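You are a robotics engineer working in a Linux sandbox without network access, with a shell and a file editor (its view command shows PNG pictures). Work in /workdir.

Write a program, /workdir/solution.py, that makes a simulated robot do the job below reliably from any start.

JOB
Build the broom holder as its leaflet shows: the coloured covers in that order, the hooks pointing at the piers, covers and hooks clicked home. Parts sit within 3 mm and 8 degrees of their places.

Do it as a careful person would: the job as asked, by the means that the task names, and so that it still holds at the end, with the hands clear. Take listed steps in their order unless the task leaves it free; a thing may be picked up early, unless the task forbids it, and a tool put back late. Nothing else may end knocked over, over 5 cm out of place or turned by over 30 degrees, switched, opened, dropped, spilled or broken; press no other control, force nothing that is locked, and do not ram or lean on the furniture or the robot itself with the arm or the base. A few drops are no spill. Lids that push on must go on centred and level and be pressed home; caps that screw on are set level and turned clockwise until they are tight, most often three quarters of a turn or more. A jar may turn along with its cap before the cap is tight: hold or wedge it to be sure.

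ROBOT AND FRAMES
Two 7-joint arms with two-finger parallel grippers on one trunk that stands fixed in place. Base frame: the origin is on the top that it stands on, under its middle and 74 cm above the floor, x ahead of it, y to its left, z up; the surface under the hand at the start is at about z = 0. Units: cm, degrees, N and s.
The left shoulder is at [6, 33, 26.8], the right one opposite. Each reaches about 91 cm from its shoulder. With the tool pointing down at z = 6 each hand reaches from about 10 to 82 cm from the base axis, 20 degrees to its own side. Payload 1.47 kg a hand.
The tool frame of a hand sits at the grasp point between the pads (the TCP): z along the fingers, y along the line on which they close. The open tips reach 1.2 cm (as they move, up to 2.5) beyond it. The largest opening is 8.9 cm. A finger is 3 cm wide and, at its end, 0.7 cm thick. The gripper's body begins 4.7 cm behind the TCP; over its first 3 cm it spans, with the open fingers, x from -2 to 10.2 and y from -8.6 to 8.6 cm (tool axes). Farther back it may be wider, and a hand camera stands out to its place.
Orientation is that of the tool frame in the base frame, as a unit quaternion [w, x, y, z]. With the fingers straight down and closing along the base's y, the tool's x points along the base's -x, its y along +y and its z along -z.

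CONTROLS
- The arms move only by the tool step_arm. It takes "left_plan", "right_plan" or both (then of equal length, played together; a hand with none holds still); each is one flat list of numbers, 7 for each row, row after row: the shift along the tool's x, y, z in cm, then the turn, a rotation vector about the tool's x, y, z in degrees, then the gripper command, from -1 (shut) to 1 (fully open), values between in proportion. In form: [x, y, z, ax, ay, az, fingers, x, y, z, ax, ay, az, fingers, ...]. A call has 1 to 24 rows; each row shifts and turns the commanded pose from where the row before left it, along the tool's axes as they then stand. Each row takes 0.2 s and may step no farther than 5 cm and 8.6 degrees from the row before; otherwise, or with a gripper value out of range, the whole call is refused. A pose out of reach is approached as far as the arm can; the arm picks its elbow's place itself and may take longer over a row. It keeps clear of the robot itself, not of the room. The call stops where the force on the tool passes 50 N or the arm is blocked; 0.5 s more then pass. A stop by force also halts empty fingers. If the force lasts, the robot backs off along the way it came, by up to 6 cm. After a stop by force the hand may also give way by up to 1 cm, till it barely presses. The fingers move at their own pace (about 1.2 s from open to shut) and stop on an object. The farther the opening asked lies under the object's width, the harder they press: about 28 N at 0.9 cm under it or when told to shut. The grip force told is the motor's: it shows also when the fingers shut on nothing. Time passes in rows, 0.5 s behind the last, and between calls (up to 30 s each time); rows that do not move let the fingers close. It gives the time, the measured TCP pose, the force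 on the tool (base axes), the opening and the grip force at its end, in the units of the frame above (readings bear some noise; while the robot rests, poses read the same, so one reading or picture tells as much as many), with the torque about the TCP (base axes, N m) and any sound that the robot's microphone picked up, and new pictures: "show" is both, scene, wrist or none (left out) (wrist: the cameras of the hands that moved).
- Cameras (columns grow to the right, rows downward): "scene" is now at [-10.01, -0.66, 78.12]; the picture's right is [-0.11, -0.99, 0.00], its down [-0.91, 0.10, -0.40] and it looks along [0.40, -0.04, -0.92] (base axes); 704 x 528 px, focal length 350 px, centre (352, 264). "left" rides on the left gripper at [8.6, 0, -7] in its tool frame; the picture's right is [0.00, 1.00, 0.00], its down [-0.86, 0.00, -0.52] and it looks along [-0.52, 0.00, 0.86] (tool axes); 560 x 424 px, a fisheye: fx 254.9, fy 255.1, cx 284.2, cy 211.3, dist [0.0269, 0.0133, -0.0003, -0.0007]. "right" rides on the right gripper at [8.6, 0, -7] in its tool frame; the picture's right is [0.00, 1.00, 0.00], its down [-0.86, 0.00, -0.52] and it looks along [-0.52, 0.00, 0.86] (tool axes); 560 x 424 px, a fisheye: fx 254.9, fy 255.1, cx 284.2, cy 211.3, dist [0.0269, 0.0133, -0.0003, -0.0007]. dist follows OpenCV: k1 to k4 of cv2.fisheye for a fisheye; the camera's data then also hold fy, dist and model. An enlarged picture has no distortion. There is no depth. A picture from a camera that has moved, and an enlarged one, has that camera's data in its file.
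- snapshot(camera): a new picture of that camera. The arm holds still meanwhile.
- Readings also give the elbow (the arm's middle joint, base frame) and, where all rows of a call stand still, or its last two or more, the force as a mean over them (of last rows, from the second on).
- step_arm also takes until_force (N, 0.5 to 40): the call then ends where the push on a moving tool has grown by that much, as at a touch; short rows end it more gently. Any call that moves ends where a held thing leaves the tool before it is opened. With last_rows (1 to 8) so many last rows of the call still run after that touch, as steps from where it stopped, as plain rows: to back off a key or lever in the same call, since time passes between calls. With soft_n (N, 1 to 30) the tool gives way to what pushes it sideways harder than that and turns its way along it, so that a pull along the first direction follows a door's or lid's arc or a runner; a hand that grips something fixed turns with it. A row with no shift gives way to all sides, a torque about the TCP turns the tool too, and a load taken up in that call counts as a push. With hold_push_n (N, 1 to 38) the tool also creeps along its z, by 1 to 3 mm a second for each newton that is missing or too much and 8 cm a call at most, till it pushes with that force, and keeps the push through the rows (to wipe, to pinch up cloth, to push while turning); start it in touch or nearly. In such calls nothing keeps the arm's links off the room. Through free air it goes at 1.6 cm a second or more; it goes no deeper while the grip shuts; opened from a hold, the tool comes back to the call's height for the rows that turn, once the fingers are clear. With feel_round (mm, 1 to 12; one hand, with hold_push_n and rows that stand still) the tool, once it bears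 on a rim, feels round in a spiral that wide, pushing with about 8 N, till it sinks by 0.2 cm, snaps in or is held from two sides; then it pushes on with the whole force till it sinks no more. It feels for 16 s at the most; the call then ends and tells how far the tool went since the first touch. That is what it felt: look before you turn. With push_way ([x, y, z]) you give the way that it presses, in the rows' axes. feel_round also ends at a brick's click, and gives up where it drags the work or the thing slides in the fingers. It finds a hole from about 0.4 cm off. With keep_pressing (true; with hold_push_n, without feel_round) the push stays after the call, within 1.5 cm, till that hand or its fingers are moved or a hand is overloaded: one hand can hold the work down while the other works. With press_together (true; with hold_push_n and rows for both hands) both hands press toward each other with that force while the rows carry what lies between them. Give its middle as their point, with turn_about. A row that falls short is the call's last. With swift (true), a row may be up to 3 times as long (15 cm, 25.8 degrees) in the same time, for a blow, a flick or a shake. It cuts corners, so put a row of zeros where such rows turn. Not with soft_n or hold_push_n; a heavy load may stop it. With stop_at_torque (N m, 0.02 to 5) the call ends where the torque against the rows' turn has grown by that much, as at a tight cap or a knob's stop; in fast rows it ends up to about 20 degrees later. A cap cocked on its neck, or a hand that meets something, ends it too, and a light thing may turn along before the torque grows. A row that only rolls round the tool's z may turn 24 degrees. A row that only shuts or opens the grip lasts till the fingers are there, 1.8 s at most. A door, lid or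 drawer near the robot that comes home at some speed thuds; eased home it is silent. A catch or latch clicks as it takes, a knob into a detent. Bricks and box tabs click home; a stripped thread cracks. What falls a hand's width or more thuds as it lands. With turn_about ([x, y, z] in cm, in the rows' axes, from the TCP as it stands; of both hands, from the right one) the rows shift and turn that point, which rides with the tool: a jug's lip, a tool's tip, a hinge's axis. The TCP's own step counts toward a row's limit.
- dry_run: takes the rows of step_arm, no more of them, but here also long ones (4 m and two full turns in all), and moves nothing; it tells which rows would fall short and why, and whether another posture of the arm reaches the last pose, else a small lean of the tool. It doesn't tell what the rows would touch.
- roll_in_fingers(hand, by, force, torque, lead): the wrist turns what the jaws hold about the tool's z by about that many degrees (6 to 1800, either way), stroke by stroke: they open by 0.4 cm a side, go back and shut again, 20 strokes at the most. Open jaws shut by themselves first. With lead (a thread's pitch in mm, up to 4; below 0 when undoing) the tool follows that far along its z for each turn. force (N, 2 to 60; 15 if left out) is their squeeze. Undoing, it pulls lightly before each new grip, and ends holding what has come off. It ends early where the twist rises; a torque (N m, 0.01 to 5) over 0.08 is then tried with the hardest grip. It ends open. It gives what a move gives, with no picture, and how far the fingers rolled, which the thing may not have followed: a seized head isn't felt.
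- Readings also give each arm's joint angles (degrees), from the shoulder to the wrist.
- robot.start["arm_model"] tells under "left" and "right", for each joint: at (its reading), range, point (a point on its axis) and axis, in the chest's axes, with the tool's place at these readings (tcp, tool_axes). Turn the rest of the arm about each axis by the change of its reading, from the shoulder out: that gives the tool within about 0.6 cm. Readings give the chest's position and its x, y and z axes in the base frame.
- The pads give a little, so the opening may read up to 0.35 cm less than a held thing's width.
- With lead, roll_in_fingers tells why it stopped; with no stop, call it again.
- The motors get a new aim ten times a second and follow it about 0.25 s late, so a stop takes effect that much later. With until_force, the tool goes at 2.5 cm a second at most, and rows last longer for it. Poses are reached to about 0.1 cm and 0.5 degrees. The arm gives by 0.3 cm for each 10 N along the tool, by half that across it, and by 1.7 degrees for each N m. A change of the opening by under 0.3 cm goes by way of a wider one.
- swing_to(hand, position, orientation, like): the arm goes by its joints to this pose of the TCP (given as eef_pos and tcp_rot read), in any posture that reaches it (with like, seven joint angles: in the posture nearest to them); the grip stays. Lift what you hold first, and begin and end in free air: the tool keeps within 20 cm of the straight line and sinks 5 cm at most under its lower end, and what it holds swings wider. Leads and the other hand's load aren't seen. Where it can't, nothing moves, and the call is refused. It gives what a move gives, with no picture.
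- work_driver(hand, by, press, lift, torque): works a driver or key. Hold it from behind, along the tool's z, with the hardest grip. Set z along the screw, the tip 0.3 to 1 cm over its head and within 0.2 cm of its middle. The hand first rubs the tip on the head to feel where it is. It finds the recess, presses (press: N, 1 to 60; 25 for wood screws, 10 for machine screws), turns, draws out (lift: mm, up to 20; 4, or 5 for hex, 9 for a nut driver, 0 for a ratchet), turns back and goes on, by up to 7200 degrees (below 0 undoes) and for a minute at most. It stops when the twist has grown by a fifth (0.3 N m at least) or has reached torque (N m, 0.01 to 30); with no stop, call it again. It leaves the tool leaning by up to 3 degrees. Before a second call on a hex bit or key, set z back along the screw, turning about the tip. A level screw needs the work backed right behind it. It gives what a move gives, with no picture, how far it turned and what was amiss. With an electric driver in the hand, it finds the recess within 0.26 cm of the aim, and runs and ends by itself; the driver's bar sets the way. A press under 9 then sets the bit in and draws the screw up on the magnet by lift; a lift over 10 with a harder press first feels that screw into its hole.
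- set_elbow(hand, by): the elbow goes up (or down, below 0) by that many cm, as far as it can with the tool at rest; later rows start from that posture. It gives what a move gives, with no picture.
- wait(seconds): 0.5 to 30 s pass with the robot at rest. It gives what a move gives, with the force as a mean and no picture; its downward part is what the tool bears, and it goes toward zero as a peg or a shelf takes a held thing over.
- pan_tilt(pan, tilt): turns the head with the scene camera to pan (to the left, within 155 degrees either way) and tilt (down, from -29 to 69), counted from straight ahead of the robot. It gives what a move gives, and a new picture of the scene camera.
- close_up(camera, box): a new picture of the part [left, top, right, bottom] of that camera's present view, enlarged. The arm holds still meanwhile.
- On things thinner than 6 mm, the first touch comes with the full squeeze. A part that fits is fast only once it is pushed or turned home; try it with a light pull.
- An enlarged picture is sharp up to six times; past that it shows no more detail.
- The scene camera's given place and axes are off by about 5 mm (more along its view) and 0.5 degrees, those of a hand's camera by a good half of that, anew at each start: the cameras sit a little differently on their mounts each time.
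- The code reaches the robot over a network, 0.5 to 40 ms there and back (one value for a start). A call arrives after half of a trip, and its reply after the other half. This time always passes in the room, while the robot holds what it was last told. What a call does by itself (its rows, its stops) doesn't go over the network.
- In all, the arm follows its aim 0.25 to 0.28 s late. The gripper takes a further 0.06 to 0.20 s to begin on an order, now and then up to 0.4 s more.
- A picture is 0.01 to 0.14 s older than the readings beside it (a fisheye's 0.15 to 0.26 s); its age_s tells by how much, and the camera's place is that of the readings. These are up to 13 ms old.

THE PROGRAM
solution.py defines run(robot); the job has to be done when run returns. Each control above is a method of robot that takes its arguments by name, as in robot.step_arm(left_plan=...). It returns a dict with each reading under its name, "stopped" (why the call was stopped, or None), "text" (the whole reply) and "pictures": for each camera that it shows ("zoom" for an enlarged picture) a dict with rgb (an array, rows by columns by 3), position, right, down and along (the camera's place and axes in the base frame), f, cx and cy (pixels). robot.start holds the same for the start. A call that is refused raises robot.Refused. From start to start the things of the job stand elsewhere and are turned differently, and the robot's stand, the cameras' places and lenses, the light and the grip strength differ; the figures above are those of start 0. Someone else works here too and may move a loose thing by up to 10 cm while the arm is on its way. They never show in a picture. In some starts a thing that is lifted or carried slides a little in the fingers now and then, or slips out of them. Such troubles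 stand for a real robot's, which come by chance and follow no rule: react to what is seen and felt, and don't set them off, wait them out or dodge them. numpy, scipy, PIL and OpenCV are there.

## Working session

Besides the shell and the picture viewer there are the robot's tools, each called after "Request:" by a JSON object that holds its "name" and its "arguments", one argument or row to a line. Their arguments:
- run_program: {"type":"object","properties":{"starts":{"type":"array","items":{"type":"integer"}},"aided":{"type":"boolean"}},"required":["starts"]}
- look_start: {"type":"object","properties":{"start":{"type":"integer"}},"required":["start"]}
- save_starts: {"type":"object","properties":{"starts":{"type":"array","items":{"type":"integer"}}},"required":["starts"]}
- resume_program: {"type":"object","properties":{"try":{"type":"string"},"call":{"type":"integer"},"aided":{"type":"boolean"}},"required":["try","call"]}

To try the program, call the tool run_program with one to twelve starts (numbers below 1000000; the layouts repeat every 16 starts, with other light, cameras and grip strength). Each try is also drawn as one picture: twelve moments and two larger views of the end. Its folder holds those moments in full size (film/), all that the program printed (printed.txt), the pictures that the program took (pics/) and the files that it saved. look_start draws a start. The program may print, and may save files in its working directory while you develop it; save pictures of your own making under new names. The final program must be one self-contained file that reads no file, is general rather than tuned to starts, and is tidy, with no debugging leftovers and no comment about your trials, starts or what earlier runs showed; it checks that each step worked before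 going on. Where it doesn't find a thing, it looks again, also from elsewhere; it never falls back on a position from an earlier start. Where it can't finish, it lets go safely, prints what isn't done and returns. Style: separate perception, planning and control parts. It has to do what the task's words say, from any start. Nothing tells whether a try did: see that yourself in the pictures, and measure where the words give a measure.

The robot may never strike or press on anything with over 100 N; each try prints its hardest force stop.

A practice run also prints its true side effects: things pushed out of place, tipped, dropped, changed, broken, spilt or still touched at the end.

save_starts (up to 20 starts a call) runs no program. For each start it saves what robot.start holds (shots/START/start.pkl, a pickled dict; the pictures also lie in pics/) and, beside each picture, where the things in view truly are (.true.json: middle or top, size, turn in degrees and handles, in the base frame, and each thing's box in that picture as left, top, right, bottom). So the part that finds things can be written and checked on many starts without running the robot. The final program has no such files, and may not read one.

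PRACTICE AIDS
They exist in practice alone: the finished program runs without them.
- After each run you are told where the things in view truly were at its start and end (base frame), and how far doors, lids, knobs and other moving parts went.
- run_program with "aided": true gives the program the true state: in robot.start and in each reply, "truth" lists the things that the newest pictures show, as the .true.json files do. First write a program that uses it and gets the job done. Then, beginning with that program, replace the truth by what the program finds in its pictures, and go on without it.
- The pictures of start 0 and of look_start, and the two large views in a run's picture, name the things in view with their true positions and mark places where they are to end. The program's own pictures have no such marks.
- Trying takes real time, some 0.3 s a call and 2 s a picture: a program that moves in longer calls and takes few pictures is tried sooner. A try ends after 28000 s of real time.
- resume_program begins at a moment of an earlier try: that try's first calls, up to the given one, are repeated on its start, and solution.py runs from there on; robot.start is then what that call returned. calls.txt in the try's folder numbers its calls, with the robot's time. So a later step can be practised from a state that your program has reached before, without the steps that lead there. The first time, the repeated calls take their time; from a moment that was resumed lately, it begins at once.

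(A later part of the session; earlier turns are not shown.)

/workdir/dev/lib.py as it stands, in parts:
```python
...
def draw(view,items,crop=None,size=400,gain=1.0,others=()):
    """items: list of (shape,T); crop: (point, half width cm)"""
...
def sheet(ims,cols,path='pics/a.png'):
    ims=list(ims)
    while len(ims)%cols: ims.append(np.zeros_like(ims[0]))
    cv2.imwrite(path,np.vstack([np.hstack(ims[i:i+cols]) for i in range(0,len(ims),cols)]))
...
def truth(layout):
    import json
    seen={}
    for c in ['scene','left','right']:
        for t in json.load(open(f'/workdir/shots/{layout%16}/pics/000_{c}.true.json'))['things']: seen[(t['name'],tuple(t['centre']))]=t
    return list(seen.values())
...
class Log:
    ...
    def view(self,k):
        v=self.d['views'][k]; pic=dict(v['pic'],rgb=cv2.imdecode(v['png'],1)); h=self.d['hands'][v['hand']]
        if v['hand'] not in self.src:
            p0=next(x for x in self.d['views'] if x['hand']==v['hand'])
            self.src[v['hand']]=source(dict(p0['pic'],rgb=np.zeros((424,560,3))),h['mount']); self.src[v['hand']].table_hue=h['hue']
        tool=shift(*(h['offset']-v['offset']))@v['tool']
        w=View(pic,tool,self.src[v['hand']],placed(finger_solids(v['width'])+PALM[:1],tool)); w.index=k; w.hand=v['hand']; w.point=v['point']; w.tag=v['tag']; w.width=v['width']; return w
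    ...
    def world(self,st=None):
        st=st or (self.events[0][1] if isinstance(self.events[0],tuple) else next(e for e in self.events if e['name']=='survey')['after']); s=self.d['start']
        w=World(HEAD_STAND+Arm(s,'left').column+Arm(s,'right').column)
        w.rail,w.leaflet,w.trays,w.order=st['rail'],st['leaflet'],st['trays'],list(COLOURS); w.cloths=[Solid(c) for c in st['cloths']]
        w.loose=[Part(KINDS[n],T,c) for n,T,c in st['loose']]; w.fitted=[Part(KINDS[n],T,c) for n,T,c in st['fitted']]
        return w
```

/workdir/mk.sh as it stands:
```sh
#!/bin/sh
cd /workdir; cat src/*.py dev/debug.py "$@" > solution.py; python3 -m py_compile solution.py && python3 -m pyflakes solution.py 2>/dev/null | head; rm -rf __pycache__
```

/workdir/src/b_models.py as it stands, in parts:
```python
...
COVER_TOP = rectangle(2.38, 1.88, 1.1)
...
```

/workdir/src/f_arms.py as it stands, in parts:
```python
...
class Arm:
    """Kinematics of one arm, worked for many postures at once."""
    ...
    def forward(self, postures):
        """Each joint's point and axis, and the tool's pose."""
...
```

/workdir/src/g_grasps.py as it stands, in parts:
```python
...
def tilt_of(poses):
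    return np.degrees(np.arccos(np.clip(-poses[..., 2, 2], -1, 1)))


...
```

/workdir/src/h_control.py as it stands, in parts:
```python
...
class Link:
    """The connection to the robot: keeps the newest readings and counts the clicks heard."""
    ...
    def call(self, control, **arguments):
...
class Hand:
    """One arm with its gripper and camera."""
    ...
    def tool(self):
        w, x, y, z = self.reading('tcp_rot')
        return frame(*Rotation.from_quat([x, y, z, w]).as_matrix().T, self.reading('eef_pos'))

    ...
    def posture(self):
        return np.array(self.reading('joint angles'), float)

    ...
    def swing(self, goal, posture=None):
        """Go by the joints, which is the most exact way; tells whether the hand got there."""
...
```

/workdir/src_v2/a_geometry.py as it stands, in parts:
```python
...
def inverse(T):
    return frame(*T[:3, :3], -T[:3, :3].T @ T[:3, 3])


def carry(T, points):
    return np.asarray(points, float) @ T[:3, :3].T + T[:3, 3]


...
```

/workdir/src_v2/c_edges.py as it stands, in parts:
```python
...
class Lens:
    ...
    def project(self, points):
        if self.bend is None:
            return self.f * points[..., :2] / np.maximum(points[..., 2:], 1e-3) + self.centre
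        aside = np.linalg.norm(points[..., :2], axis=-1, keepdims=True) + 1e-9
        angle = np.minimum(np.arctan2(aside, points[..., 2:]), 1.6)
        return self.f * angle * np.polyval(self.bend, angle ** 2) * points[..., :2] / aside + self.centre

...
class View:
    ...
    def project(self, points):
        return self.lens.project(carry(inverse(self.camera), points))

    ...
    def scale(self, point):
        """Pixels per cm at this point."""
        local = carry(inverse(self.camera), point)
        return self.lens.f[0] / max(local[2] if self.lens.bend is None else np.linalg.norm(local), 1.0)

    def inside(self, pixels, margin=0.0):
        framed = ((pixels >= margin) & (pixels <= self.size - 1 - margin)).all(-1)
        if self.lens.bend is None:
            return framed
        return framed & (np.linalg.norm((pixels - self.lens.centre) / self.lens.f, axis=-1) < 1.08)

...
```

```bash
cd /workdir; cat src/j_job.py; cat dev/debug.py; cat dev/lib.py; cat dev/sum.sh; cat dev/ed.py
```

```text
# --------------------------------------------------------------------------
# Control 3: picking, fitting and checking, in the order of the leaflet
# --------------------------------------------------------------------------

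class Job(Scout):
    """Builds the holder."""

    HOVER = 0.35  # how far above the first contact a guarded descent begins
    AIMS = np.vstack([np.zeros((2, 3)), ring(0.17, 0, corners=6)[[0, 3, 1, 4, 2, 5]]])  # the tries at a seat
    PATIENCE = 9000.0  # seconds on the robot's clock

    def __init__(self, robot):
        super().__init__(robot)
        self.failed = []  # the tool poses at which a pick went wrong
        self.mislaid = []  # parts to be looked for, near their last poses
        self.unsure = True  # whether the table has to be surveyed
        self.tries_left = 0  # to fit the part that is held, before it is put down
        self.presses = Counter()

    # ---- picking

    def approach(self, part, target):
        """Bring a hand to where it can see a part and take it with a grip that suits the target."""
        source = lying_site(self.world, part)
        plans = plan_picks(self.nearest_first(part.middle), part.kind, source, target)
        fresh = (plan for plan in plans if not any((np.array(gap(plan[2][1], T)) < (0.6, 12)).all() for T in self.failed))
        for hand, grip, path, postures in itertools.islice(fresh, 12):
            hand.set_opening(source.opening(path[1], grip.width))
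            if self.go(hand, path[0], postures[0]) and hand.can_glide(path[1:]):
                return hand, grip, path
        return None

    def confirm(self, hand, part):
        """See that a part still lies where it was found; gives the small move by which it is off."""
        view, others = hand.view(part.middle, 4.5), self.world.near(part.middle, 12, part)
        guess = slid([view], part.kind.shape, part.pose, 0.5, others)
        T, share = fit_shape([view], part.kind.shape, guess, level_doubt(0.3, 0.01, 3), (0.25, 0.12, 0.06), others)
        if share < 0.5:
            self.mislay(part)
            raise Setback(f'the {part.name} was not where it had been')
        move, part.pose = T @ inverse(part.pose), T
        return move

    def mislay(self, part):
        self.world.loose.remove(part)
        self.mislaid.append(part)

    def pick(self, part, hand, grip, path):
        """Take the part from where the hand hovers, and lift it clear."""
        back, at, lifted = self.confirm(hand, part) @ path
        if gap(back, hand.aim)[0] > 0.1:
            hand.swing(back)
        hand.glide(at, 0.5, until_force=6.0)
        reached, wide = gap(hand.tool, at)[0] < 0.45, hand.opening
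        if reached:
            hand.set_opening(0)
        if not reached or abs(hand.width - grip.width) > 0.35:
            self.failed.append(at)
            hand.set_opening(wide)
            hand.glide(back, 1.0)
            self.mislay(part)
            raise Setback(f'the {part.name} was not gripped')
        held = inverse(grip.pose)
        off = difference(inverse(hand.tool) @ at @ held, held) * [1, 0, 1, 0, 1, 0]
        self.world.loose.remove(part)
        hand.load, hand.held_width = Part(part.kind, nudge(held, off), part.colour), hand.width
        hand.glide(lifted, 0.5, until_force=25.0)

    # ---- carrying

    def sight_load(self, hand, lower=None):
        """Measure how the part sits in the fingers; a touch may suggest how much lower it is than thought."""
        guess, kind = hand.tool @ hand.load.pose, hand.load.kind
        view = hand.view(carry(guess, kind.shape.middle), 4.0)
        guess = view.tool @ hand.load.pose
        hand.load.pose = inverse(view.tool) @ find_load(view, kind, guess, None if lower is None else guess[2, 3] - lower)

    def bring(self, hand, site, suits=lambda pose: True):
        """Carry the load to above the best of a site's poses, one that suits if there is any; gives that pose."""
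        held = hand.load.pose
        for leeway in site.leeways:
            some, others = itertools.tee(itertools.islice(site.ways(hand, inverse(held), hand.width, leeway), 16))
            ways = itertools.chain((way for way in some if suits(way[1][1] @ held)), others)
            for _, (back, at, lifted), postures in itertools.islice(ways, 6):
                if self.go(hand, lifted, postures[2]) and hand.can_glide([at, back]):
                    return at @ held
        raise NoWay(f'there is no way to bring the {hand.load.name} to its place')

    def deliver(self, hand, site, **wishes):
        """Bring the load to a site and measure it there; plans anew if it has slid in the fingers."""
        for _ in range(3):
            held = hand.load.pose
            pose = self.bring(hand, site, **wishes)
            self.sight_load(hand)
            if alike(hand.load.kind, held, hand.load.pose, 0.3, 5):
                break
        return pose

    def let_go(self, hand, site):
        """Open the fingers and draw them back along themselves."""
        opening = site.opening(hand.tool, hand.width)
        hand.load = None
        hand.set_opening(opening)
        tips = carry(hand.aim, finger_points(hand.width))[:, 2].min()
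        hand.glide(hand.aim @ shift(0, 0, -max((CRUISE - tips) / -hand.aim[2, 2], 4.0)), 1.0)

    def put_down(self, hand, site):
        """Set the load down at a resting site."""
        part = hand.load
        pose = self.deliver(hand, site, suits=lambda T: leads_on(self.world, self.hands, Part(part.kind, T, part.colour)))
        goal = pose @ inverse(part.pose)
        hand.swing(shift(0, 0, 1.0) @ goal)
        hand.glide(shift(0, 0, -0.8) @ goal, 0.15, until_force=2.5)
        self.let_go(hand, site)
        self.mislaid.append(Part(part.kind, pose, part.colour))

    def set_down_here(self, hand):
        """Lower the load till it touches something, and let go."""
        part = hand.load
        hand.glide(shift(0, 0, -hand.aim[2, 3]) @ hand.aim, 0.4, until_force=2.5)
        hand.load = None
        hand.set_opening(hand.width + 1.5)
        self.mislaid.append(Part(part.kind, hand.tool @ part.pose, part.colour))
        self.rise(hand)

    def get_rid(self, hand):
        """Put the load down somewhere, as well as the grip on it allows."""
        part = Part(hand.load.kind, hand.tool @ hand.load.pose)
        rests = (*part.kind.rests, (facing_down(0) @ hand.load.pose, 3.0))
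        try:
            self.put_down(hand, resting_site(self.world, [hand], part, rests))
        except NoWay:
            self.set_down_here(hand)

    # ---- fitting

    def push(self, hand, goal, clicks, forces=(4.0, 7.0, 10.0)):
        """Lower the hand in ever firmer touches till it is at the goal or a part snaps; gives its height above the goal.

        The hand stays bearing lightly on a part that has snapped, so that it does not pull it out again.
        """
        before = self.link.clicks
        for force in forces:
            hand.glide(shift(0, 0, -0.5) @ goal, 0.2, until_force=force)
            above = hand.tool[2, 3] - goal[2, 3]
            if self.link.clicks > before:
                hand.glide(shift(0, 0, -0.15) @ hand.aim)
                return 0.0
            if above < 0.15 and not clicks:
                break
        return above

    def insert(self, hand):
        """Fit the load to one of its seats."""
        world, part, kind = self.world, hand.load, hand.load.kind
        pose = self.deliver(hand, seat_site(world, part))
        for aside in self.AIMS:
            pose = self.sight_rail(hand) @ pose
            goal = shift(*aside) @ pose @ inverse(part.pose)
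            hover = shift(0, 0, kind.entry + self.HOVER) @ goal
            if not hand.swing(hover):
                raise Setback(f'the {part.name} did not get to its seat')
            clicks = self.link.clicks
            above = self.push(hand, goal, kind.clicks)
            if abs(above - 0.05) < 0.42 and (self.link.clicks > clicks or not kind.clicks or aside.any()):
                break
            self.rise(hand, 0.5)
            self.sight_load(hand, above - kind.entry if above > 0.5 else None)
        else:
            self.tries_left = 0
            raise Setback(f'the {part.name} did not go in')
        self.let_go(hand, seat_site(world, part))
        part.pose = min(world.seats_for(kind, part.colour), key=lambda seat: misfit(kind, world.rail @ seat, pose)[0])
        world.fitted.append(part)
        self.check_fit(hand, part, [hand.view(carry(world.rail, part.middle), 4.5)])

    def sits_home(self, views, part):
        """Whether a fitted part is seen in its seat."""
        seat = self.world.rail @ part.pose
        others = self.world.near(seat[:3, 3], 14, part)
        T, share = fit_shape(views, part.kind.shape, seat, [0.1, 0.1, 0.3, 2, 2, 3], (0.3, 0.15, 0.08), others)
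        return share > 0.45 and alike(part.kind, T, seat, 0.25, 6)

    def check_fit(self, hand, part, views):
        """See a part in its seat; if these views do not show it there, it has to be looked for."""
        if self.sits_home(views, part):
            return
        self.world.fitted.remove(part)
        self.mislaid.append(Part(part.kind, self.world.rail @ part.pose, part.colour))
        self.sight_rail(hand)
        raise Setback(f'the {part.name} is not seen in its seat')

    def press(self, part):
        """Press a fitted part down with the shut finger tips."""
        for hand in self.nearest_first(carry(self.world.rail, part.middle)):
            for _, (above, at), postures in itertools.islice(pressing_ways(self.world, hand, part), 3):
                if self.go(hand, above, postures[0]):
                    above, at = self.sight_rail(hand) @ np.array([above, at])
                    hand.set_opening(0)
                    if hand.swing(shift(0, 0, 0.6) @ at):
                        self.push(hand, shift(0, 0, -0.5) @ at, True, (4.0, 8.0, 12.0))
                    self.presses[part] += 1
                    return hand.glide(above)
        self.presses[part] += 1

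    def unclicked(self):
        """The covers and hooks that may not have snapped home, the likeliest first."""
        parts = [part for part in self.world.fitted[::-1] if part.kind.clicks]
        return sorted(parts, key=self.presses.__getitem__) if self.link.clicks < len(parts) else []

    # ---- the order of the work

    def fetch(self, kind):
        """Pick up the handiest part of a kind; if none can go straight to its seat, lay one down afresh."""
        world = self.world
        parts = sorted((part for part in world.loose if part.kind is kind),
                       key=lambda part: (world.floor(part.middle) < PLATE_Z, abs(part.pose[2, 2]) < 0.9, -part.middle[1]))
        for part in parts:
            plan = self.approach(part, seat_site(world, part))
            if plan:
                self.tries_left = 2
                return self.pick(part, *plan)
        for rests, part in itertools.product((kind.rests[:1], kind.rests[1:]), parts):
            site = resting_site(world, self.hands, part, rests)
            plan = self.approach(part, site)
            if plan:
                self.pick(part, *plan)
                return self.put_down(plan[0], site)
        self.failed.clear()
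        world.loose = [part for part in world.loose if part.kind is not kind]
        self.unsure = True
        raise Setback(f'no {kind.name} is found that can be gripped')

    def look_for(self, part):
        """Look for a part round its last pose; if it is not there, the whole table has to be surveyed."""
        lacking = self.world.lacking(part.kind, part.colour)
        self.inspect(part.middle, part.material)
        self.unsure |= self.world.lacking(part.kind, part.colour) >= lacking > 0

    def check_all(self):
        """See all covers and hooks in their seats; they keep the rollers and axles in theirs."""
        hand = self.nearest_first(self.world.rail[:3, 3])[0]
        views = self.rail_views(hand)
        self.world.rail = align_rail(views, self.world.assembly(), self.world.rail, 0.8)[0]
        for part in [part for part in self.world.fitted if part.kind.clicks]:
            self.check_fit(hand, part, views)

    def advance(self):
        """Do the next thing that the job needs; tells whether it is done."""
        world = self.world
        hand = next((hand for hand in self.hands if hand.load), None)
        kind = next((kind for kind in STEPS if world.seats_for(kind)), None)
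        to_press = [part for part in self.unclicked() if self.presses[part] < 2]
        if hand and self.tries_left:
            self.tries_left -= 1
            self.insert(hand)
        elif hand:
            self.get_rid(hand)
        elif self.mislaid:
            self.look_for(self.mislaid.pop())
        elif self.unsure:
            self.survey()
            self.unsure = False
        elif to_press:
            self.press(to_press[0])
        elif kind:
            self.fetch(kind)
        else:
            self.check_all()
            return True
        return False

    def build(self):
        self.begin()
        setbacks = 0
        while setbacks < 40 and self.link.readings['t'] < self.PATIENCE:
            try:
                if self.advance():
                    return
            except (Setback, self.link.robot.Refused) as setback:
                print(f'Trying again: {setback}.')
                setbacks += 1
                if isinstance(setback, Slip):
                    self.mislaid.append(setback.part)

    def finish(self):
        """Let go of everything, clear the hands away and tell what is not done."""
        for hand in self.hands:
            if hand.load:
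                with contextlib.suppress(Setback):
                    self.get_rid(hand)
        for hand in list(self.busy):
            self.park(hand)
        for kind in STEPS:
            if self.world.seats_for(kind):
                print(f'Not done: {len(self.world.seats_for(kind))} of the {kind.name}s are not fitted.')
        if self.unclicked():
            print('Not done: not all covers and hooks were heard to click home.')


def run(robot):
    job = Job(robot)
    try:
        job.build()
    finally:
        job.finish()
# ---- development wrappers (not part of the final program)
import pickle,time,traceback
np.set_printoptions(precision=2,suppress=True,linewidth=200)
LOG=dict(views=[],events=[]); T0=time.time(); TAG=['']; TRACE=open('trace.txt','w'); DEPTH=[0]; FITS=[]
def say(*a): print(f'[{time.time()-T0:4.0f} c{Link.n} v{len(LOG["views"])}]'+' '*DEPTH[0],*[round(float(x),2) if isinstance(x,float) else x for x in a],file=TRACE,flush=True)
Link.n=0; LIMIT=[1100,3000]
_call=Link.call
def call(self,control,**kw):
    try: r=_call(self,control,**kw)
    except self.robot.Refused as e:
        say('REFUSED',control,kw.get('hand'),np.round(kw.get('position',0),1),str(e)[:200]); raise
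    Link.n+=1; self.last=r
    if Link.n>LIMIT[0] or time.time()-T0>LIMIT[1]: LIMIT[:]=1e9,1e9; raise KeyboardInterrupt('watchdog')
    for l in r['text'].splitlines():
        if l.lower().startswith('heard'): say('   ',l)
    if r.get('stopped'):
        h=kw.get('hand') or ('left' if 'left_plan' in kw else 'right')
        soft='as much as was asked' in r['stopped']
        say('    touch' if soft else '    STOPPED '+r['stopped'][:200],control,kw.get('until_force'),np.array(r[h+'_eef_pos']),'F',r[h+'_contact_force'])
    return r
Link.call=call
_view=Hand.view
def view(self,point=None,radius=None):
    v=_view(self,point,radius); pic=self.link.last['pictures']; pic=pic.get('zoom') or pic[self.name]
    v.index=len(LOG['views']); v.hand=self.name
    LOG['views'].append(dict(pic={k:x for k,x in pic.items() if k!='rgb'},png=cv2.imencode('.png',pic['rgb'])[1],hand=self.name,tool=v.tool,offset=np.zeros(3),width=self.width,point=point,tag=TAG[0],call=Link.n,truth=self.link.last.get('truth')))
    return v
Hand.view=view
_can=Hand.can_glide
def can(self,goals):
    ok=_can(self,goals)
    if not ok: say('  cannot glide',self.name,goals[0][:3,3],'head %.0f tilt %.0f'%(heading(goals[0][:3,0]),tilt_of(goals[0])),self.link.last['text'][28:130].replace('\n',' '))
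    return ok
Hand.can_glide=can
_travel=Hand.travel
def travel(self,goal,*a):
    ok=_travel(self,goal,*a)
    if not ok: say('  no travel',self.name,goal[:3,3])
    return ok
Hand.travel=travel
def state(w):
    return dict(rail=w.rail,leaflet=w.leaflet,trays=list(w.trays or []),cloths=[c.corners for c in w.cloths],loose=[(p.kind.name,p.pose,p.colour) for p in w.loose],fitted=[(p.kind.name,p.pose,p.colour) for p in w.fitted])
def dump(job):
    LOG['hands']={h.name:dict(mount=h.camera.mount,hue=h.camera.table_hue,offset=np.zeros(3)) for h in job.hands}
    LOG['start']={k:v for k,v in job.link.robot.start.items() if k!='pictures'}
    pickle.dump(LOG,open('log.pkl','wb'))
_fit=fit_shape
NAMES={AXLE:'axle',ROLLER:'roller',COVER:'cover',HOOK:'hook',RAIL:'rail'}
def fit_shape(views,shape,T,*a,**k):
    r=_fit(views,shape,T,*a,**k); FITS.append((NAMES.get(shape),[v.index for v in views],T,r[0],float(r[1]))); return r
def show(x):
    if isinstance(x,Hand): return x.name
    if isinstance(x,Part): return f'{x.name}@{x.middle.round(1)}'
    if isinstance(x,Kind): return x.name
    if isinstance(x,Grip): return f'grip(w{x.width} c{x.cost:.2f})'
    if isinstance(x,np.ndarray):
        if x.shape==(4,4): return f'T{x[:3,3].round(2)}'
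        if x.shape==(3,4,4): return f'at{x[1][:3,3].round(2)} tilt{tilt_of(x[1]):.0f}'
        return str(x.round(2))
    if isinstance(x,(tuple,list)): return ' '.join(show(y) for y in x)
    if isinstance(x,(float,np.floating)): return f'{x:.2f}'
    return str(x) if isinstance(x,(str,bool,np.bool_,int)) else ''
def traced(cls,name,enter=False,after=None):
    f=getattr(cls,name)
    def g(self,*a,**k):
        old=TAG[0]; n=len(LOG['events']); TAG[0]=f'{name}{n}'; ev=dict(name=name,tag=TAG[0],before=state(self.world),call=Link.n,load=[(h.load.kind.name,h.load.pose) for h in self.hands if h.load],hands={h.name:(h.posture,h.tool,h.width) for h in self.hands}); LOG['events'].append(ev); m=len(FITS); args=show(a)
        if enter: say(f'{name}#{n}',args); DEPTH[0]+=1
        try:
            r=f(self,*a,**k)
        except Setback as e:
            say(f'{name}#{n} SETBACK',e,[round(x[4],2) for x in FITS[m:][-3:]]); raise
        finally:
            TAG[0]=old; DEPTH[0]-=enter; ev['fits']=FITS[m:][-60:]; ev['after']=state(self.world)
        if after or not enter: say(f'{name}#{n}','->' if enter else args+' ->',after(self,a,r,FITS[m:],ev) if after else show(r))
        return r
    setattr(cls,name,g)
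def lastfit(self,a,r,F,ev): return f'{show(r) if not isinstance(r,np.ndarray) else ""} d{difference(F[-1][3],F[-1][2]).round(2)} share {F[-1][4]:.2f}'
def moved(self,a,r,F,ev): return f'd{difference(r@F[-1][3],F[-1][3])[[0,1,5]].round(2)} share {F[-1][4]:.2f}'
def loaded(self,a,r,F,ev):
    h=a[0]; return f'd{difference(h.tool@h.load.pose,h.tool@ev["load"][0][1]).round(2)} share {F[0][4]:.2f}/{max(f[4] for f in F):.2f} n{len(F)} w{h.width} tilt{tilt_of(h.tool):.0f} '+true_off(self,h)
def true_off(self,h):
    t=self.link.last.get('truth')
    if not t: return ''
    t=t['things'] if isinstance(t,dict) else t
    m=carry(h.tool,h.load.middle); t=[x for x in t if 'centre' in x]
    if not t: return ''
    x=min(t,key=lambda x:np.linalg.norm(x['centre']-m)); return f"TRUE {(x['centre']-m).round(2)} {x.get('size')}"
def stock(self,a,r,F,ev):
    w=self.world; return f'rail {w.rail[:3,3].round(2)} {heading(w.rail[:3,0]):.1f} {w.order} '+str({k.name:sum(p.kind is k for p in w.loose) for k in STEPS})
def found(self,a,r,F,ev):
    n=len(ev['before']['loose']); return show(self.world.loose[n:])+str([round(float(p.pose[2,2]),2) for p in self.world.loose[n:]])+f' best {max([f[4] for f in F],default=0):.2f}'
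traced(Scout,'survey',True,stock); traced(Scout,'inspect',False,found)
for n in ('approach','bring','push'): traced(Job,n)
for n in ('pick','insert','put_down','get_rid','set_down_here','press','fetch','look_for','check_all'): traced(Job,n,True)
traced(Job,'confirm',False,moved); traced(Scout,'sight_rail',False,moved); traced(Job,'sight_load',False,loaded); traced(Job,'sits_home',False,lastfit)
_init=Job.__init__
def init(self,robot): _init(self,robot); Job.last=self
Job.__init__=init
_run=run
def run(robot):
    try: _run(robot)
    except KeyboardInterrupt: say('WATCHDOG')
    except Exception: say(traceback.format_exc()); raise
    finally:
        job=Job.last; say('END clicks',job.link.clicks,'fitted',len(job.world.fitted),'t',job.link.readings['t']); dump(job)
import glob,pickle,sys,time,os
for f in sorted(glob.glob('/workdir/src/*.py')): exec(compile(open(f).read(),f,'exec'))
def q2T(q,p):
    T=shift(*p); T[:3,:3]=Rotation.from_quat([q[1],q[2],q[3],q[0]]).as_matrix(); return T
def draw(view,items,crop=None,size=400,gain=1.0,others=()):
    """items: list of (shape,T); crop: (point, half width cm)"""
    im=np.clip(255*(view.image/255)**(1/gain),0,255).astype(np.uint8)[:,:,::-1].copy()
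    if crop is not None:
        c=view.project(np.array(crop[0],float)); w=crop[1]*view.scale(np.array(crop[0],float))
    else: c=view.size/2; w=view.size[0]/2
    s=size/2/w
    M=np.array([[s,0,size/2-s*c[0]],[0,s,size/2-s*c[1]]])
    im=cv2.warpAffine(im,M,(size,size),flags=cv2.INTER_CUBIC)
    for shape,T in items:
        P,n,c_=expected_edges(view,shape,T,others,spacing=max(1.5,4/s))
        for u in view.project(carry(T,P))@M[:,:2].T+M[:,2]:
            x,y=int(round(u[0])),int(round(u[1]))
            if 0<=x<size and 0<=y<size: im[y,x]=(0,255,0); im[y,max(x-1,0)]=(0,255,0)
    return im
def sheet(ims,cols,path='pics/a.png'):
    ims=list(ims)
    while len(ims)%cols: ims.append(np.zeros_like(ims[0]))
    cv2.imwrite(path,np.vstack([np.hstack(ims[i:i+cols]) for i in range(0,len(ims),cols)]))
np.set_printoptions(precision=3,suppress=True,linewidth=200)
def source(pic,mount):
    c=HandCamera(pic,np.eye(4)); c.mount=mount; return c
def survey(run):
    d=pickle.load(open(sorted(glob.glob(f'/workdir/runs/*{run}/survey.pkl'))[-1],'rb')); m={}
    vs=[]
    for v in d['views']:
        w=View(v['pic'],v['tool'],m.setdefault(v['hand'],source(v['pic'],v['mount'])),placed(finger_solids(v['width'])+PALM[:1],v['tool'])); w.hand=v['hand']; vs.append(w)
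    return vs,d
def truth(layout):
    import json
    seen={}
    for c in ['scene','left','right']:
        for t in json.load(open(f'/workdir/shots/{layout%16}/pics/000_{c}.true.json'))['things']: seen[(t['name'],tuple(t['centre']))]=t
    return list(seen.values())
KINDS={k.name:k for k in (AXLES,ROLLERS,COVERS,HOOKS)}
class Log:
    def __init__(self,run):
        self.dir=sorted(glob.glob(f'/workdir/runs/*{run}/log.pkl'))[-1]; self.d=d=pickle.load(open(self.dir,'rb')); self.events=d['events']; self.src={}
    def view(self,k):
        v=self.d['views'][k]; pic=dict(v['pic'],rgb=cv2.imdecode(v['png'],1)); h=self.d['hands'][v['hand']]
        if v['hand'] not in self.src:
            p0=next(x for x in self.d['views'] if x['hand']==v['hand'])
            self.src[v['hand']]=source(dict(p0['pic'],rgb=np.zeros((424,560,3))),h['mount']); self.src[v['hand']].table_hue=h['hue']
        tool=shift(*(h['offset']-v['offset']))@v['tool']
        w=View(pic,tool,self.src[v['hand']],placed(finger_solids(v['width'])+PALM[:1],tool)); w.index=k; w.hand=v['hand']; w.point=v['point']; w.tag=v['tag']; w.width=v['width']; return w
    def tagged(self,tag): return [self.view(k) for k,v in enumerate(self.d['views']) if v['tag']==tag]
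    def tags(self): return list(dict.fromkeys(v['tag'] for v in self.d['views']))
    def world(self,st=None):
        st=st or (self.events[0][1] if isinstance(self.events[0],tuple) else next(e for e in self.events if e['name']=='survey')['after']); s=self.d['start']
        w=World(HEAD_STAND+Arm(s,'left').column+Arm(s,'right').column)
        w.rail,w.leaflet,w.trays,w.order=st['rail'],st['leaflet'],st['trays'],list(COLOURS); w.cloths=[Solid(c) for c in st['cloths']]
        w.loose=[Part(KINDS[n],T,c) for n,T,c in st['loose']]; w.fitted=[Part(KINDS[n],T,c) for n,T,c in st['fitted']]
        return w
#!/bin/sh
# summary of the newest run of these starts
for s in "$@"; do d=$(ls -d /workdir/runs/*_start$s | tail -1); echo "== $d"; grep -h "SETBACK\|STOPPED\|WATCHDOG\|Traceback\|Error\|END\|survey.*->\|press#\|put_down#\|look_for#\|pop\|thud" $d/trace.txt | cut -c1-170 | head -${N:-25}
echo "  refused $(grep -c REFUSED $d/trace.txt) notravel $(grep -c 'no travel' $d/trace.txt) noglide $(grep -c 'cannot glide' $d/trace.txt) inspects $(grep -c inspect# $d/trace.txt) pushes $(grep -c push# $d/trace.txt)"; done
def sub(path, old, new):
    path='/workdir/'+path; s=open(path).read(); assert s.count(old)==1,(path,old,s.count(old)); open(path,'w').write(s.replace(old,new))
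def between(path, a, b, new):
    path='/workdir/'+path; s=open(path).read(); i=s.index(a); j=s.index(b,i) if b else len(s); open(path,'w').write(s[:i]+new+s[j:])
A,B,C,D,E,F,G,H,I,J=['src/'+n+'.py' for n in 'a_geometry b_models c_edges d_search e_world f_arms g_grasps h_control i_scout j_job'.split()]
```

```bash
cd /workdir; cat dev/s1.py; grep -v "touch step_arm\|REFUSED" runs/020_start232/trace.txt | sed -n '/confirm#184/,$p' | cut -c1-190 | head -60; python3 dev/s1.py 020_start232 confirm184 inspect186
```

```text
exec(open('/workdir/dev/lib.py').read())
# usage: run tag tag ... : shows the views of these events with the loose parts drawn in
L=Log(sys.argv[1]); ims=[]
for tag in sys.argv[2:]:
    e=next(e for e in L.events if e['tag']==tag); w=L.world(e['before']); w2=L.world(e['after'])
    for v in L.tagged(tag)[:8]:
        parts=[p for p in w.loose+w2.loose if v.point is not None and np.linalg.norm(p.middle-v.point)<6]
        im=draw(v,[(p.kind.shape,p.pose) for p in parts],size=340,gain=1.5); cv2.putText(im,f'{tag} v{v.index}',(3,14),0,0.45,(0,0,255),1); ims.append(im)
sheet(ims,min(5,len(ims)))
[ 893 c510 v114]   confirm#184 SETBACK the hook was not where it had been [0.2]
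[ 893 c510 v114]   pick#183 SETBACK the hook was not where it had been [0.2]
[ 893 c510 v114]  fetch#180 SETBACK the hook was not where it had been [0.2]
[ 893 c510 v114] look_for#185 hook@[ 27.7 -46.5   1. ]
[ 914 c522 v118]  inspect#186 [ 27.73 -46.52   1.03] black -> [] best 0.59
[ 914 c522 v118] survey#187 
[1008 c573 v134]  inspect#188 [ 27.75 -45.5    1.67] black -> [] best 0.57
[1025 c585 v138]  inspect#189 [ 26.5  -38.5    2.66] black -> [] best 0.00
[1043 c598 v142]  inspect#190 [24.75 33.25  2.62] black -> [] best 0.00
[1043 c598 v142] survey#187 -> rail [38.58  0.18 -0.  ] -90.9 ['red', 'yellow', 'green', 'blue'] {'axle': 0, 'roller': 0, 'cover': 0, 'hook': 0}
[1043 c598 v142] fetch#191 hook
[1043 c598 v142]  fetch#191 SETBACK no hook is found that can be gripped []
[1043 c598 v142] survey#192 
[1127 c648 v158]  inspect#193 [ 27.5  -45.5    1.79] black -> hook@[ 27.7 -46.5   1. ][-0.15] best 0.61
[1127 c648 v158] survey#192 -> rail [38.59  0.19 -0.  ] -90.9 ['red', 'yellow', 'green', 'blue'] {'axle': 0, 'roller': 0, 'cover': 0, 'hook': 1}
[1127 c648 v158] fetch#194 hook
[1127 c648 v158]  approach#195 hook@[ 27.7 -46.5   1. ]  -> 
[1144 c650 v158]  approach#196 hook@[ 27.7 -46.5   1. ]  -> right grip(w1.1 c0.74) at[ 27.79 -47.9    3.2 ] tilt38
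[1144 c650 v158]  pick#197 hook@[ 27.7 -46.5   1. ] right grip(w1.1 c0.74) at[ 27.79 -47.9    3.2 ] tilt38
[1146 c652 v159]   confirm#198 SETBACK the hook was not where it had been [0.19]
[1146 c652 v159]   pick#197 SETBACK the hook was not where it had been [0.19]
[1146 c652 v159]  fetch#194 SETBACK the hook was not where it had been [0.19]
[1146 c652 v159] look_for#199 hook@[ 27.7 -46.5   1. ]
[1165 c664 v163]  inspect#200 [ 27.72 -46.53   0.99] black -> [] best 0.52
[1165 c664 v163] survey#201 
[1259 c715 v179]  inspect#202 [ 27.75 -45.5    1.72] black -> [] best 0.56
[1283 c735 v179]    no travel right [ -2.65 -25.47  12.81]
[1306 c756 v179]    no travel right [ -2.65 -25.47  12.81]
[1306 c756 v179]    no travel right [ -4.19 -25.32  12.81]
[1307 c757 v179]    no travel right [ -5.72 -25.57  12.81]
[1307 c758 v179]    no travel right [ -6.46 -29.61  14.05]
[1308 c759 v179]    no travel right [ -6.8  -30.3   14.05]
[1357 c802 v180]    no travel right [ -2.65 -25.47  12.81]
[1387 c827 v180]    no travel right [ -2.65 -25.47  12.81]
[1387 c827 v180]    no travel right [ -4.19 -25.32  12.81]
[1388 c828 v180]    no travel right [ -5.72 -25.57  12.81]
[1416 c850 v181]    no travel right [ -2.65 -25.47  12.81]
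[1444 c875 v181]    no travel right [ -2.65 -25.47  12.81]
[1445 c875 v181]    no travel right [ -4.19 -25.32  12.81]
[1454 c883 v183]  inspect#203 [ -4.   -31.25   2.71] black -> [] best 0.00
[1468 c896 v186]    no travel left [-6.09 32.55 11.91]
[1473 c901 v186]    no travel left [-6.09 32.55 11.91]
[1480 c908 v187]  inspect#204 [-4.   32.75  1.4 ] black -> [] best 0.00
[1501 c924 v191]  inspect#205 [  9.75 -39.5    2.69] black -> [] best 0.00
[1515 c936 v195]  inspect#206 [ -4.   -62.5    3.14] black -> [] best 0.00
[1530 c949 v199]  inspect#207 [33.25 49.5   1.82] black -> [] best 0.00
[1542 c961 v203]  inspect#208 [28.5  49.25  1.65] black -> [] best 0.00
[1542 c961 v203] survey#201 -> rail [38.54  0.13 -0.  ] -90.9 ['red', 'yellow', 'green', 'blue'] {'axle': 0, 'roller': 0, 'cover': 0, 'hook': 0}
[1542 c961 v203] fetch#209 hook
[1542 c961 v203]  fetch#209 SETBACK no hook is found that can be gripped []
[1542 c961 v203] survey#210 
[1624 c1011 v219]  inspect#211 [ 27.75 -45.5    1.69] black -> [] best 0.59
[1643 c1023 v219]    no travel right [ 16.93 -37.28  12.5 ]
[1670 c1038 v219]    no travel right [ 16.93 -37.28  12.5 ]
[1704 c1059 v222]    no travel right [  8.45 -44.24  12.5 ]
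[1728 c1074 v222]    no travel right [  8.45 -44.24  12.5 ]
[1749 c1088 v222]    no travel right [  7.19 -43.33  12.5 ]
[1755 c1092 v223]  inspect#212 [ 11.25 -39.     2.4 ] black -> [] best 0.00
[1768 c1102 v225] WATCHDOG
[1768 c1102 v225] END clicks 8 fitted 16 t 1826.4
```

View /workdir/pics/a.png

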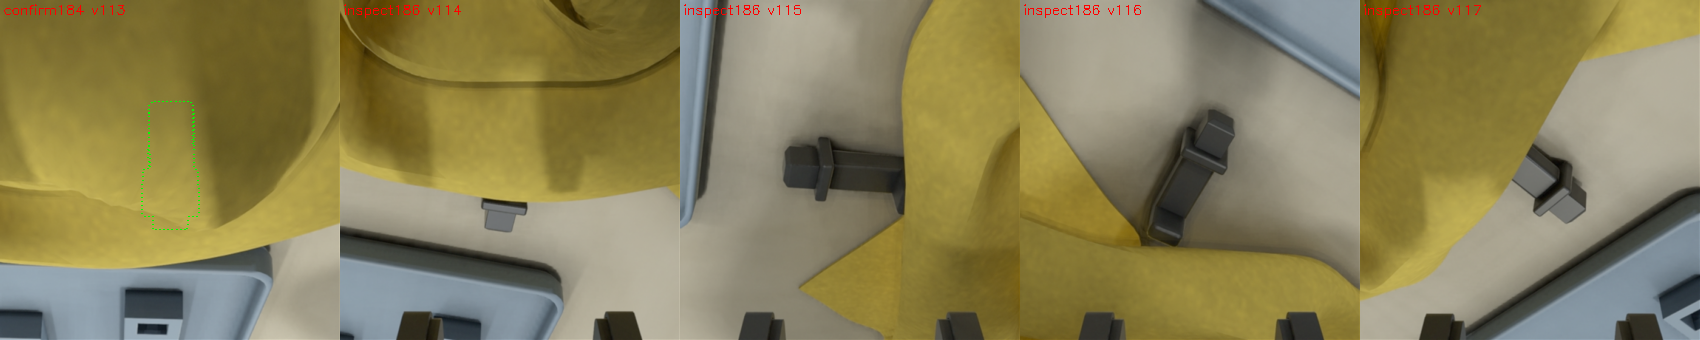

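```bash
cd /workdir; grep -v "touch step_arm\|REFUSED\|confirm#\|pick#\|sight_\|push#\|sits_home\|bring#" runs/020_start233/trace.txt | cut -c1-170 | tail -42; cat > dev/c1.py <<'E'
exec(open('/workdir/dev/lib.py').read())
L=Log('020_start233'); w=L.world()
p=next(p for p in w.loose if p.colour=='yellow')
for T in w.trays: print(carry(inverse(T),carry(p.pose,COVER_TOP)))
ims=[]
for k in range(12,20):
    pass
for k in range(len(L.d['views'])):
    v=L.view(k)
    if v.inside(v.project(p.middle),10) and v.scale(p.middle)>7.5: ims.append((v.scale(p.middle),k))
ims=[draw(L.view(k),[],(p.middle,7),340,1.3) for s,k in sorted(ims)[::-1][:5]]
sheet(ims,5)
E
timeout 300 python3 dev/c1.py
```

```text
[1603 c865 v235]  approach#196 yellow cover@[ 43.4 -19.2   1. ]  -> 
[1606 c865 v235]  approach#197 yellow cover@[ 43.4 -19.2   1. ]  -> 
[1606 c865 v235]  approach#198 yellow cover@[ 43.4 -19.2   1. ]  -> 
[1606 c865 v235]  fetch#195 SETBACK no cover is found that can be gripped []
[1606 c865 v235] survey#199 
[1686 c905 v247] survey#199 -> rail [33.86  6.38 -0.  ] -81.3 ['red', 'yellow', 'green', 'blue'] {'axle': 0, 'roller': 0, 'cover': 1, 'hook': 5}
[1686 c905 v247] fetch#200 cover
[1689 c905 v247]  approach#201 yellow cover@[ 43.4 -19.1   1. ]  -> 
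[1692 c905 v247]  approach#202 yellow cover@[ 43.4 -19.1   1. ]  -> 
[1692 c905 v247]  approach#203 yellow cover@[ 43.4 -19.1   1. ]  -> 
[1692 c905 v247]  fetch#200 SETBACK no cover is found that can be gripped []
[1692 c905 v247] survey#204 
[1768 c945 v259] survey#204 -> rail [33.88  6.37 -0.  ] -81.3 ['red', 'yellow', 'green', 'blue'] {'axle': 0, 'roller': 0, 'cover': 1, 'hook': 5}
[1768 c945 v259] fetch#205 cover
[1770 c945 v259]  approach#206 yellow cover@[ 43.4 -19.2   1. ]  -> 
[1772 c945 v259]  approach#207 yellow cover@[ 43.4 -19.2   1. ]  -> 
[1772 c945 v259]  approach#208 yellow cover@[ 43.4 -19.2   1. ]  -> 
[1772 c945 v259]  fetch#205 SETBACK no cover is found that can be gripped []
[1772 c945 v259] survey#209 
[1840 c984 v271] survey#209 -> rail [33.86  6.38 -0.  ] -81.3 ['red', 'yellow', 'green', 'blue'] {'axle': 0, 'roller': 0, 'cover': 1, 'hook': 5}
[1840 c984 v271] fetch#210 cover
[1842 c984 v271]  approach#211 yellow cover@[ 43.4 -19.1   1. ]  -> 
[1844 c984 v271]  approach#212 yellow cover@[ 43.4 -19.1   1. ]  -> 
[1844 c984 v271]  approach#213 yellow cover@[ 43.4 -19.1   1. ]  -> 
[1844 c984 v271]  fetch#210 SETBACK no cover is found that can be gripped []
[1844 c984 v271] survey#214 
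[1917 c1024 v283] survey#214 -> rail [33.85  6.39 -0.  ] -81.3 ['red', 'yellow', 'green', 'blue'] {'axle': 0, 'roller': 0, 'cover': 1, 'hook': 5}
[1917 c1024 v283] fetch#215 cover
[1919 c1024 v283]  approach#216 yellow cover@[ 43.4 -19.1   1. ]  -> 
[1921 c1024 v283]  approach#217 yellow cover@[ 43.4 -19.1   1. ]  -> 
[1921 c1024 v283]  approach#218 yellow cover@[ 43.4 -19.1   1. ]  -> 
[1921 c1024 v283]  fetch#215 SETBACK no cover is found that can be gripped []
[1921 c1024 v283] survey#219 
[1978 c1064 v295] survey#219 -> rail [33.87  6.39 -0.  ] -81.3 ['red', 'yellow', 'green', 'blue'] {'axle': 0, 'roller': 0, 'cover': 1, 'hook': 5}
[1978 c1064 v295] fetch#220 cover
[1980 c1064 v295]  approach#221 yellow cover@[ 43.4 -19.1   1. ]  -> 
[1982 c1064 v295]  approach#222 yellow cover@[ 43.4 -19.1   1. ]  -> 
[1982 c1064 v295]  approach#223 yellow cover@[ 43.4 -19.1   1. ]  -> 
[1982 c1064 v295]  fetch#220 SETBACK no cover is found that can be gripped []
[1982 c1064 v295] survey#224 
[2026 c1102 v305] WATCHDOG
[2026 c1102 v305] END clicks 3 fitted 11 t 1946.8
[[  9.651 -61.529   1.501]
 [ 14.308 -60.544   1.5  ]
 [ 13.531 -56.866   1.5  ]
 [  8.874 -57.85    1.501]]
[[ 8.614  5.059  1.502]
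 [13.284  5.981  1.502]
 [12.555  9.67   1.502]
 [ 7.885  8.747  1.502]]
```

View /workdir/pics/a.png

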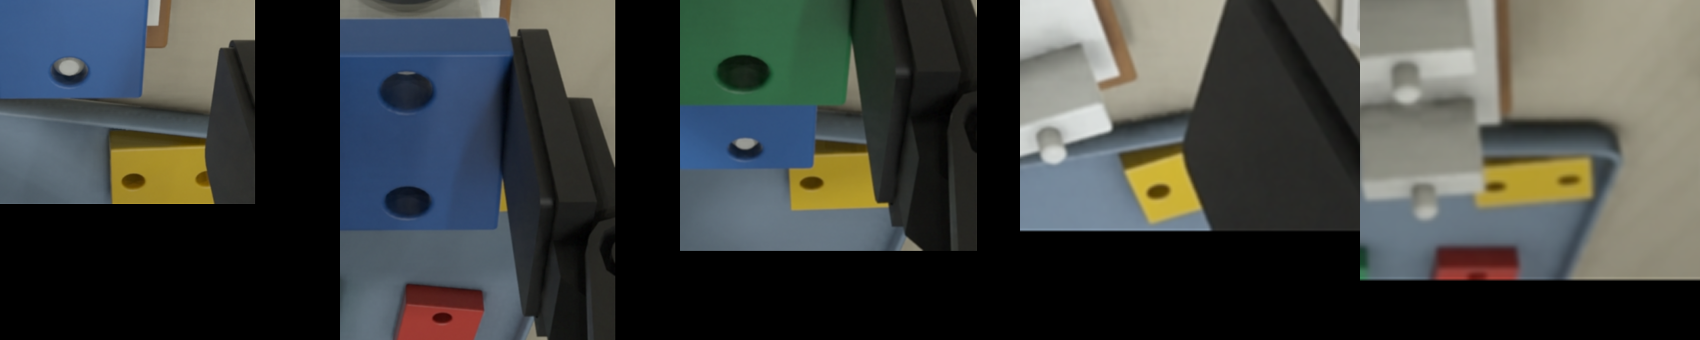

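```bash
cd /workdir; grep REFUSED runs/020_start234/trace.txt | sed 's/.*\] *REFUSED/REFUSED/' | cut -d']' -f2- | sort | uniq -c | sort -rn | head; grep -n "REFUSED" runs/020_start234/trace.txt | head -1; sed -n "$(( $(grep -n 'REFUSED' runs/020_start234/trace.txt | sed -n 3p | cut -d: -f1) - 8 )),+26p" runs/020_start234/trace.txt | cut -c1-150; for s in 231 232 233; do grep -c REFUSED runs/020_start$s/trace.txt; done; cat dev/exp7.py; cat runs/021*/trace.txt | cut -c1-200 | head -50; python3 - <<'E'
exec(open('/workdir/dev/lib.py').read())
for t in truth(9):
    if 'cover' in t['name'] or 'yellow' in t['name']: print(t['name'],t['centre'],t['size'])
L=Log('020_start234'); a=Arm(L.d['start'],'right'); print(a.limits)
E
```

```text
    314  it found no way there; nothing moved
187:[ 779 c439 v101]  REFUSED swing_to right [39.7 -4.4 26.9] it found no way there; nothing moved
[ 753 c430 v100]  sits_home#155  hook@[ 0.  -2.7  4.4] -> True d[ 0.01  0.01 -0.03 -0.09 -0.29  0.15] share 0.77
[ 753 c430 v100] fetch#156 hook
[ 765 c434 v100]  approach#157 hook@[ 19.3 -27.4   2.3]  -> right grip(w1.1 c0.47) at[ 19.27 -27.43   4.8 ] tilt0
[ 765 c434 v100]  pick#158 hook@[ 19.3 -27.4   2.3] right grip(w1.1 c0.47) at[ 19.27 -27.43   4.8 ] tilt0
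[ 767 c436 v101]   confirm#159 right hook@[ 19.3 -27.4   2.3] -> d[0.04 0.02 0.23] share 0.69
[ 778 c439 v101] insert#160 right
[ 779 c439 v101]  REFUSED swing_to right [39.7 -4.4 26.9] it found no way there; nothing moved
[ 782 c440 v101]  REFUSED swing_to right [39.7 -4.4 26.9] it found no way there; nothing moved
[ 784 c441 v101]  REFUSED swing_to right [39.2 -2.5 29.9] it found no way there; nothing moved
[ 786 c442 v101]  REFUSED swing_to right [39.2 -2.5 29.9] it found no way there; nothing moved
[ 788 c443 v101]  REFUSED swing_to right [38.6  0.4 35.9] it found no way there; nothing moved
[ 790 c444 v101]  REFUSED swing_to right [38.6  0.4 35.9] it found no way there; nothing moved
[ 793 c446 v101]  REFUSED swing_to right [46.8 -3.1 30.1] it found no way there; nothing moved
[ 795 c447 v101]  REFUSED swing_to right [46.8 -3.1 30.1] it found no way there; nothing moved
[ 798 c449 v101]    no travel right [25.49 -4.94 14.62]
[ 798 c449 v101]  REFUSED swing_to right [ 50.2 -18.   37. ] it found no way there; nothing moved
[ 800 c450 v101]  REFUSED swing_to right [ 50.2 -18.   37. ] it found no way there; nothing moved
[ 802 c451 v101]  REFUSED swing_to right [ 50.5 -17.1  39.4] it found no way there; nothing moved
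[ 804 c452 v101]  REFUSED swing_to right [ 50.5 -17.1  39.4] it found no way there; nothing moved
[ 806 c453 v101]  REFUSED swing_to right [ 50.5 -17.1  39.4] it found no way there; nothing moved
[ 807 c454 v101]  REFUSED swing_to right [ 50.5 -17.1  39.4] it found no way there; nothing moved
[ 811 c456 v101]  REFUSED swing_to right [ 57.3 -20.6  40.6] it found no way there; nothing moved
[ 813 c457 v101]  REFUSED swing_to right [ 57.3 -20.6  40.6] it found no way there; nothing moved
[ 817 c459 v101]    no travel right [ 40.01 -32.99  28.  ]
[ 817 c459 v101]  REFUSED swing_to right [43.7 -6.  24.3] it found no way there; nothing moved
[ 817 c459 v101]  REFUSED swing_to right [ 50.1 -18.   37.2] it found no way there; nothing moved
[ 819 c460 v101]  REFUSED swing_to right [ 50.1 -18.   37.2] it found no way there; nothing moved
24
88
0
def run(robot):
    job=Job(robot); job.begin()
    left,right=job.hands; job.park(left); job.park(right); arm=right.arm
    def to(q):
        q0=right.posture; ok=right.swing(arm.forward(q[None])[2][0],q)
        print('ok' if ok else 'NO',q.round(),right.posture.round(),arm.forward(q[None])[2][0][:3,3].round()); return ok
    hub=arm.hub(0,0); to(hub)
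    flip=np.array([ 82., -42., -36., 161., 153., -58., -97.]); flip=arm.solve((shift(0,0,3)@arm.forward(flip[None])[2][0])[None],[flip])[0][0]
    for s in np.arange(1,11)/10: to(hub+s*(flip-hub))
    print('back')
    for s in np.arange(9,-1,-1)/10: to(hub+s*(flip-hub))
    print('halves')
    for s in (0.5,1,0.5,0): to(hub+s*(flip-hub))
    print('whole')
    for s in (1,0): to(hub+s*(flip-hub))
    print('without like')
    for p in ((19.2,-27.4,15),(16,-25,15),(14,-23,15)):
      for h in (0,90):
        to(hub); goal=shift(*p)@facing_down(h); x,y,z,w=Rotation.from_matrix(goal[:3,:3]).as_quat()
        try:
            job.link.call('swing_to',hand='right',position=list(map(float,p)),orientation=[float(w),float(x),float(y),float(z)]); print(p,h,right.posture)
        except robot.Refused as e: print(p,h,e)
red cover [42.3, -30.7, 1.0] [4.8, 3.8, 1.1]
yellow cover [43.4, -19.2, 1.0] [4.8, 3.8, 1.1]
green cover [35.3, -30.7, 1.0] [4.8, 3.8, 1.1]
blue cover [32.5, -23.5, 1.0] [4.8, 3.8, 1.1]
[[-175.  175.]
 [-116.  118.]
 [-175.  175.]
 [  -3.  181.]
 [-175.  175.]
 [ -95.  178.]
 [-175.  175.]]
```

```bash
cd /workdir; ls dev; sed -n 436,444p runs/020_start234/calls.txt | cut -c1-300; ls dev/res* 2>/dev/null && cat dev/res*.py
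```

```text
base0.py
c1.py
c2.py
c3.py
c4.py
collect.py
collect2.py
debug.py
e3.py
ed.py
exp1.py
exp2.py
exp3.py
exp4.py
exp5.py
exp6.py
exp7.py
kin0.py
lib.py
loads.py
names.py
p1.py
p2.py
p3.py
p4.py
p5.py
q1.py
q2.py
q3.py
q4.py
q5.py
q6.py
q7.py
q8.py
q9.py
r1.py
r2.py
r3.py
s1.py
s2.py
s3.py
s4.py
s5.py
s6.py
sum.sh
survey_run.py
t1.py
t10.py
t11.py
t12.py
t13.py
t2.py
t3.py
t4.py
t5.py
t6.py
t7.py
t8.py
t9.py
v1.py
v2.py
v3.py
v4.py
v5.py
436 716.5 s close_up
437 720.1 s step_arm
438 721.5 s step_arm
439 726.0 s step_arm
440 727.6 s swing_to
441 729.1 s swing_to
442 730.7 s swing_to
443 732.2 s swing_to
444 733.8 s swing_to
```

```bash
cd /workdir; cat > dev/exp8.py <<'E'
def run(robot):
    import pickle
    if 'arm_model' not in robot.start:
        print('no arm model; keys',list(robot.start))
        st=pickle.load(open('/workdir/shots/10/start.pkl','rb')); robot.start['arm_model']=st['arm_model']
    link=Link(robot); right=Hand(link,'right'); right.opening=0.0; arm=right.arm
    print(right.posture,right.tool[:3,3],right.width)
    def to(q):
        T=arm.forward(q[None])[2][0]; ok=right.swing(T,q)
        print('ok' if ok else 'NO',q.round(),right.posture.round(),T[:3,3].round(),'tilt %.0f'%tilt_of(T),'w',right.width); return ok
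    hub=arm.hub(0,0); flip=right.posture
    print('tenths')
    for s in np.arange(1,11)/10: to(flip+s*(hub-flip))
    print('back')
    for s in np.arange(9,-1,-1)/10: to(flip+s*(hub-flip))
    print('halves')
    for s in (0.5,1,0.5,0): to(flip+s*(hub-flip))
    print('whole')
    for s in (1,0): to(flip+s*(hub-flip))
    print('without like')
    T=arm.forward(hub[None])[2][0]; x,y,z,w=Rotation.from_matrix(T[:3,:3]).as_quat()
    try:
        link.call('swing_to',hand='right',position=T[:3,3].tolist(),orientation=[float(w),float(x),float(y),float(z)]); print(right.posture)
    except robot.Refused as e: print(e)
E
./mk.sh dev/exp8.py
```

```text
(no output)
```

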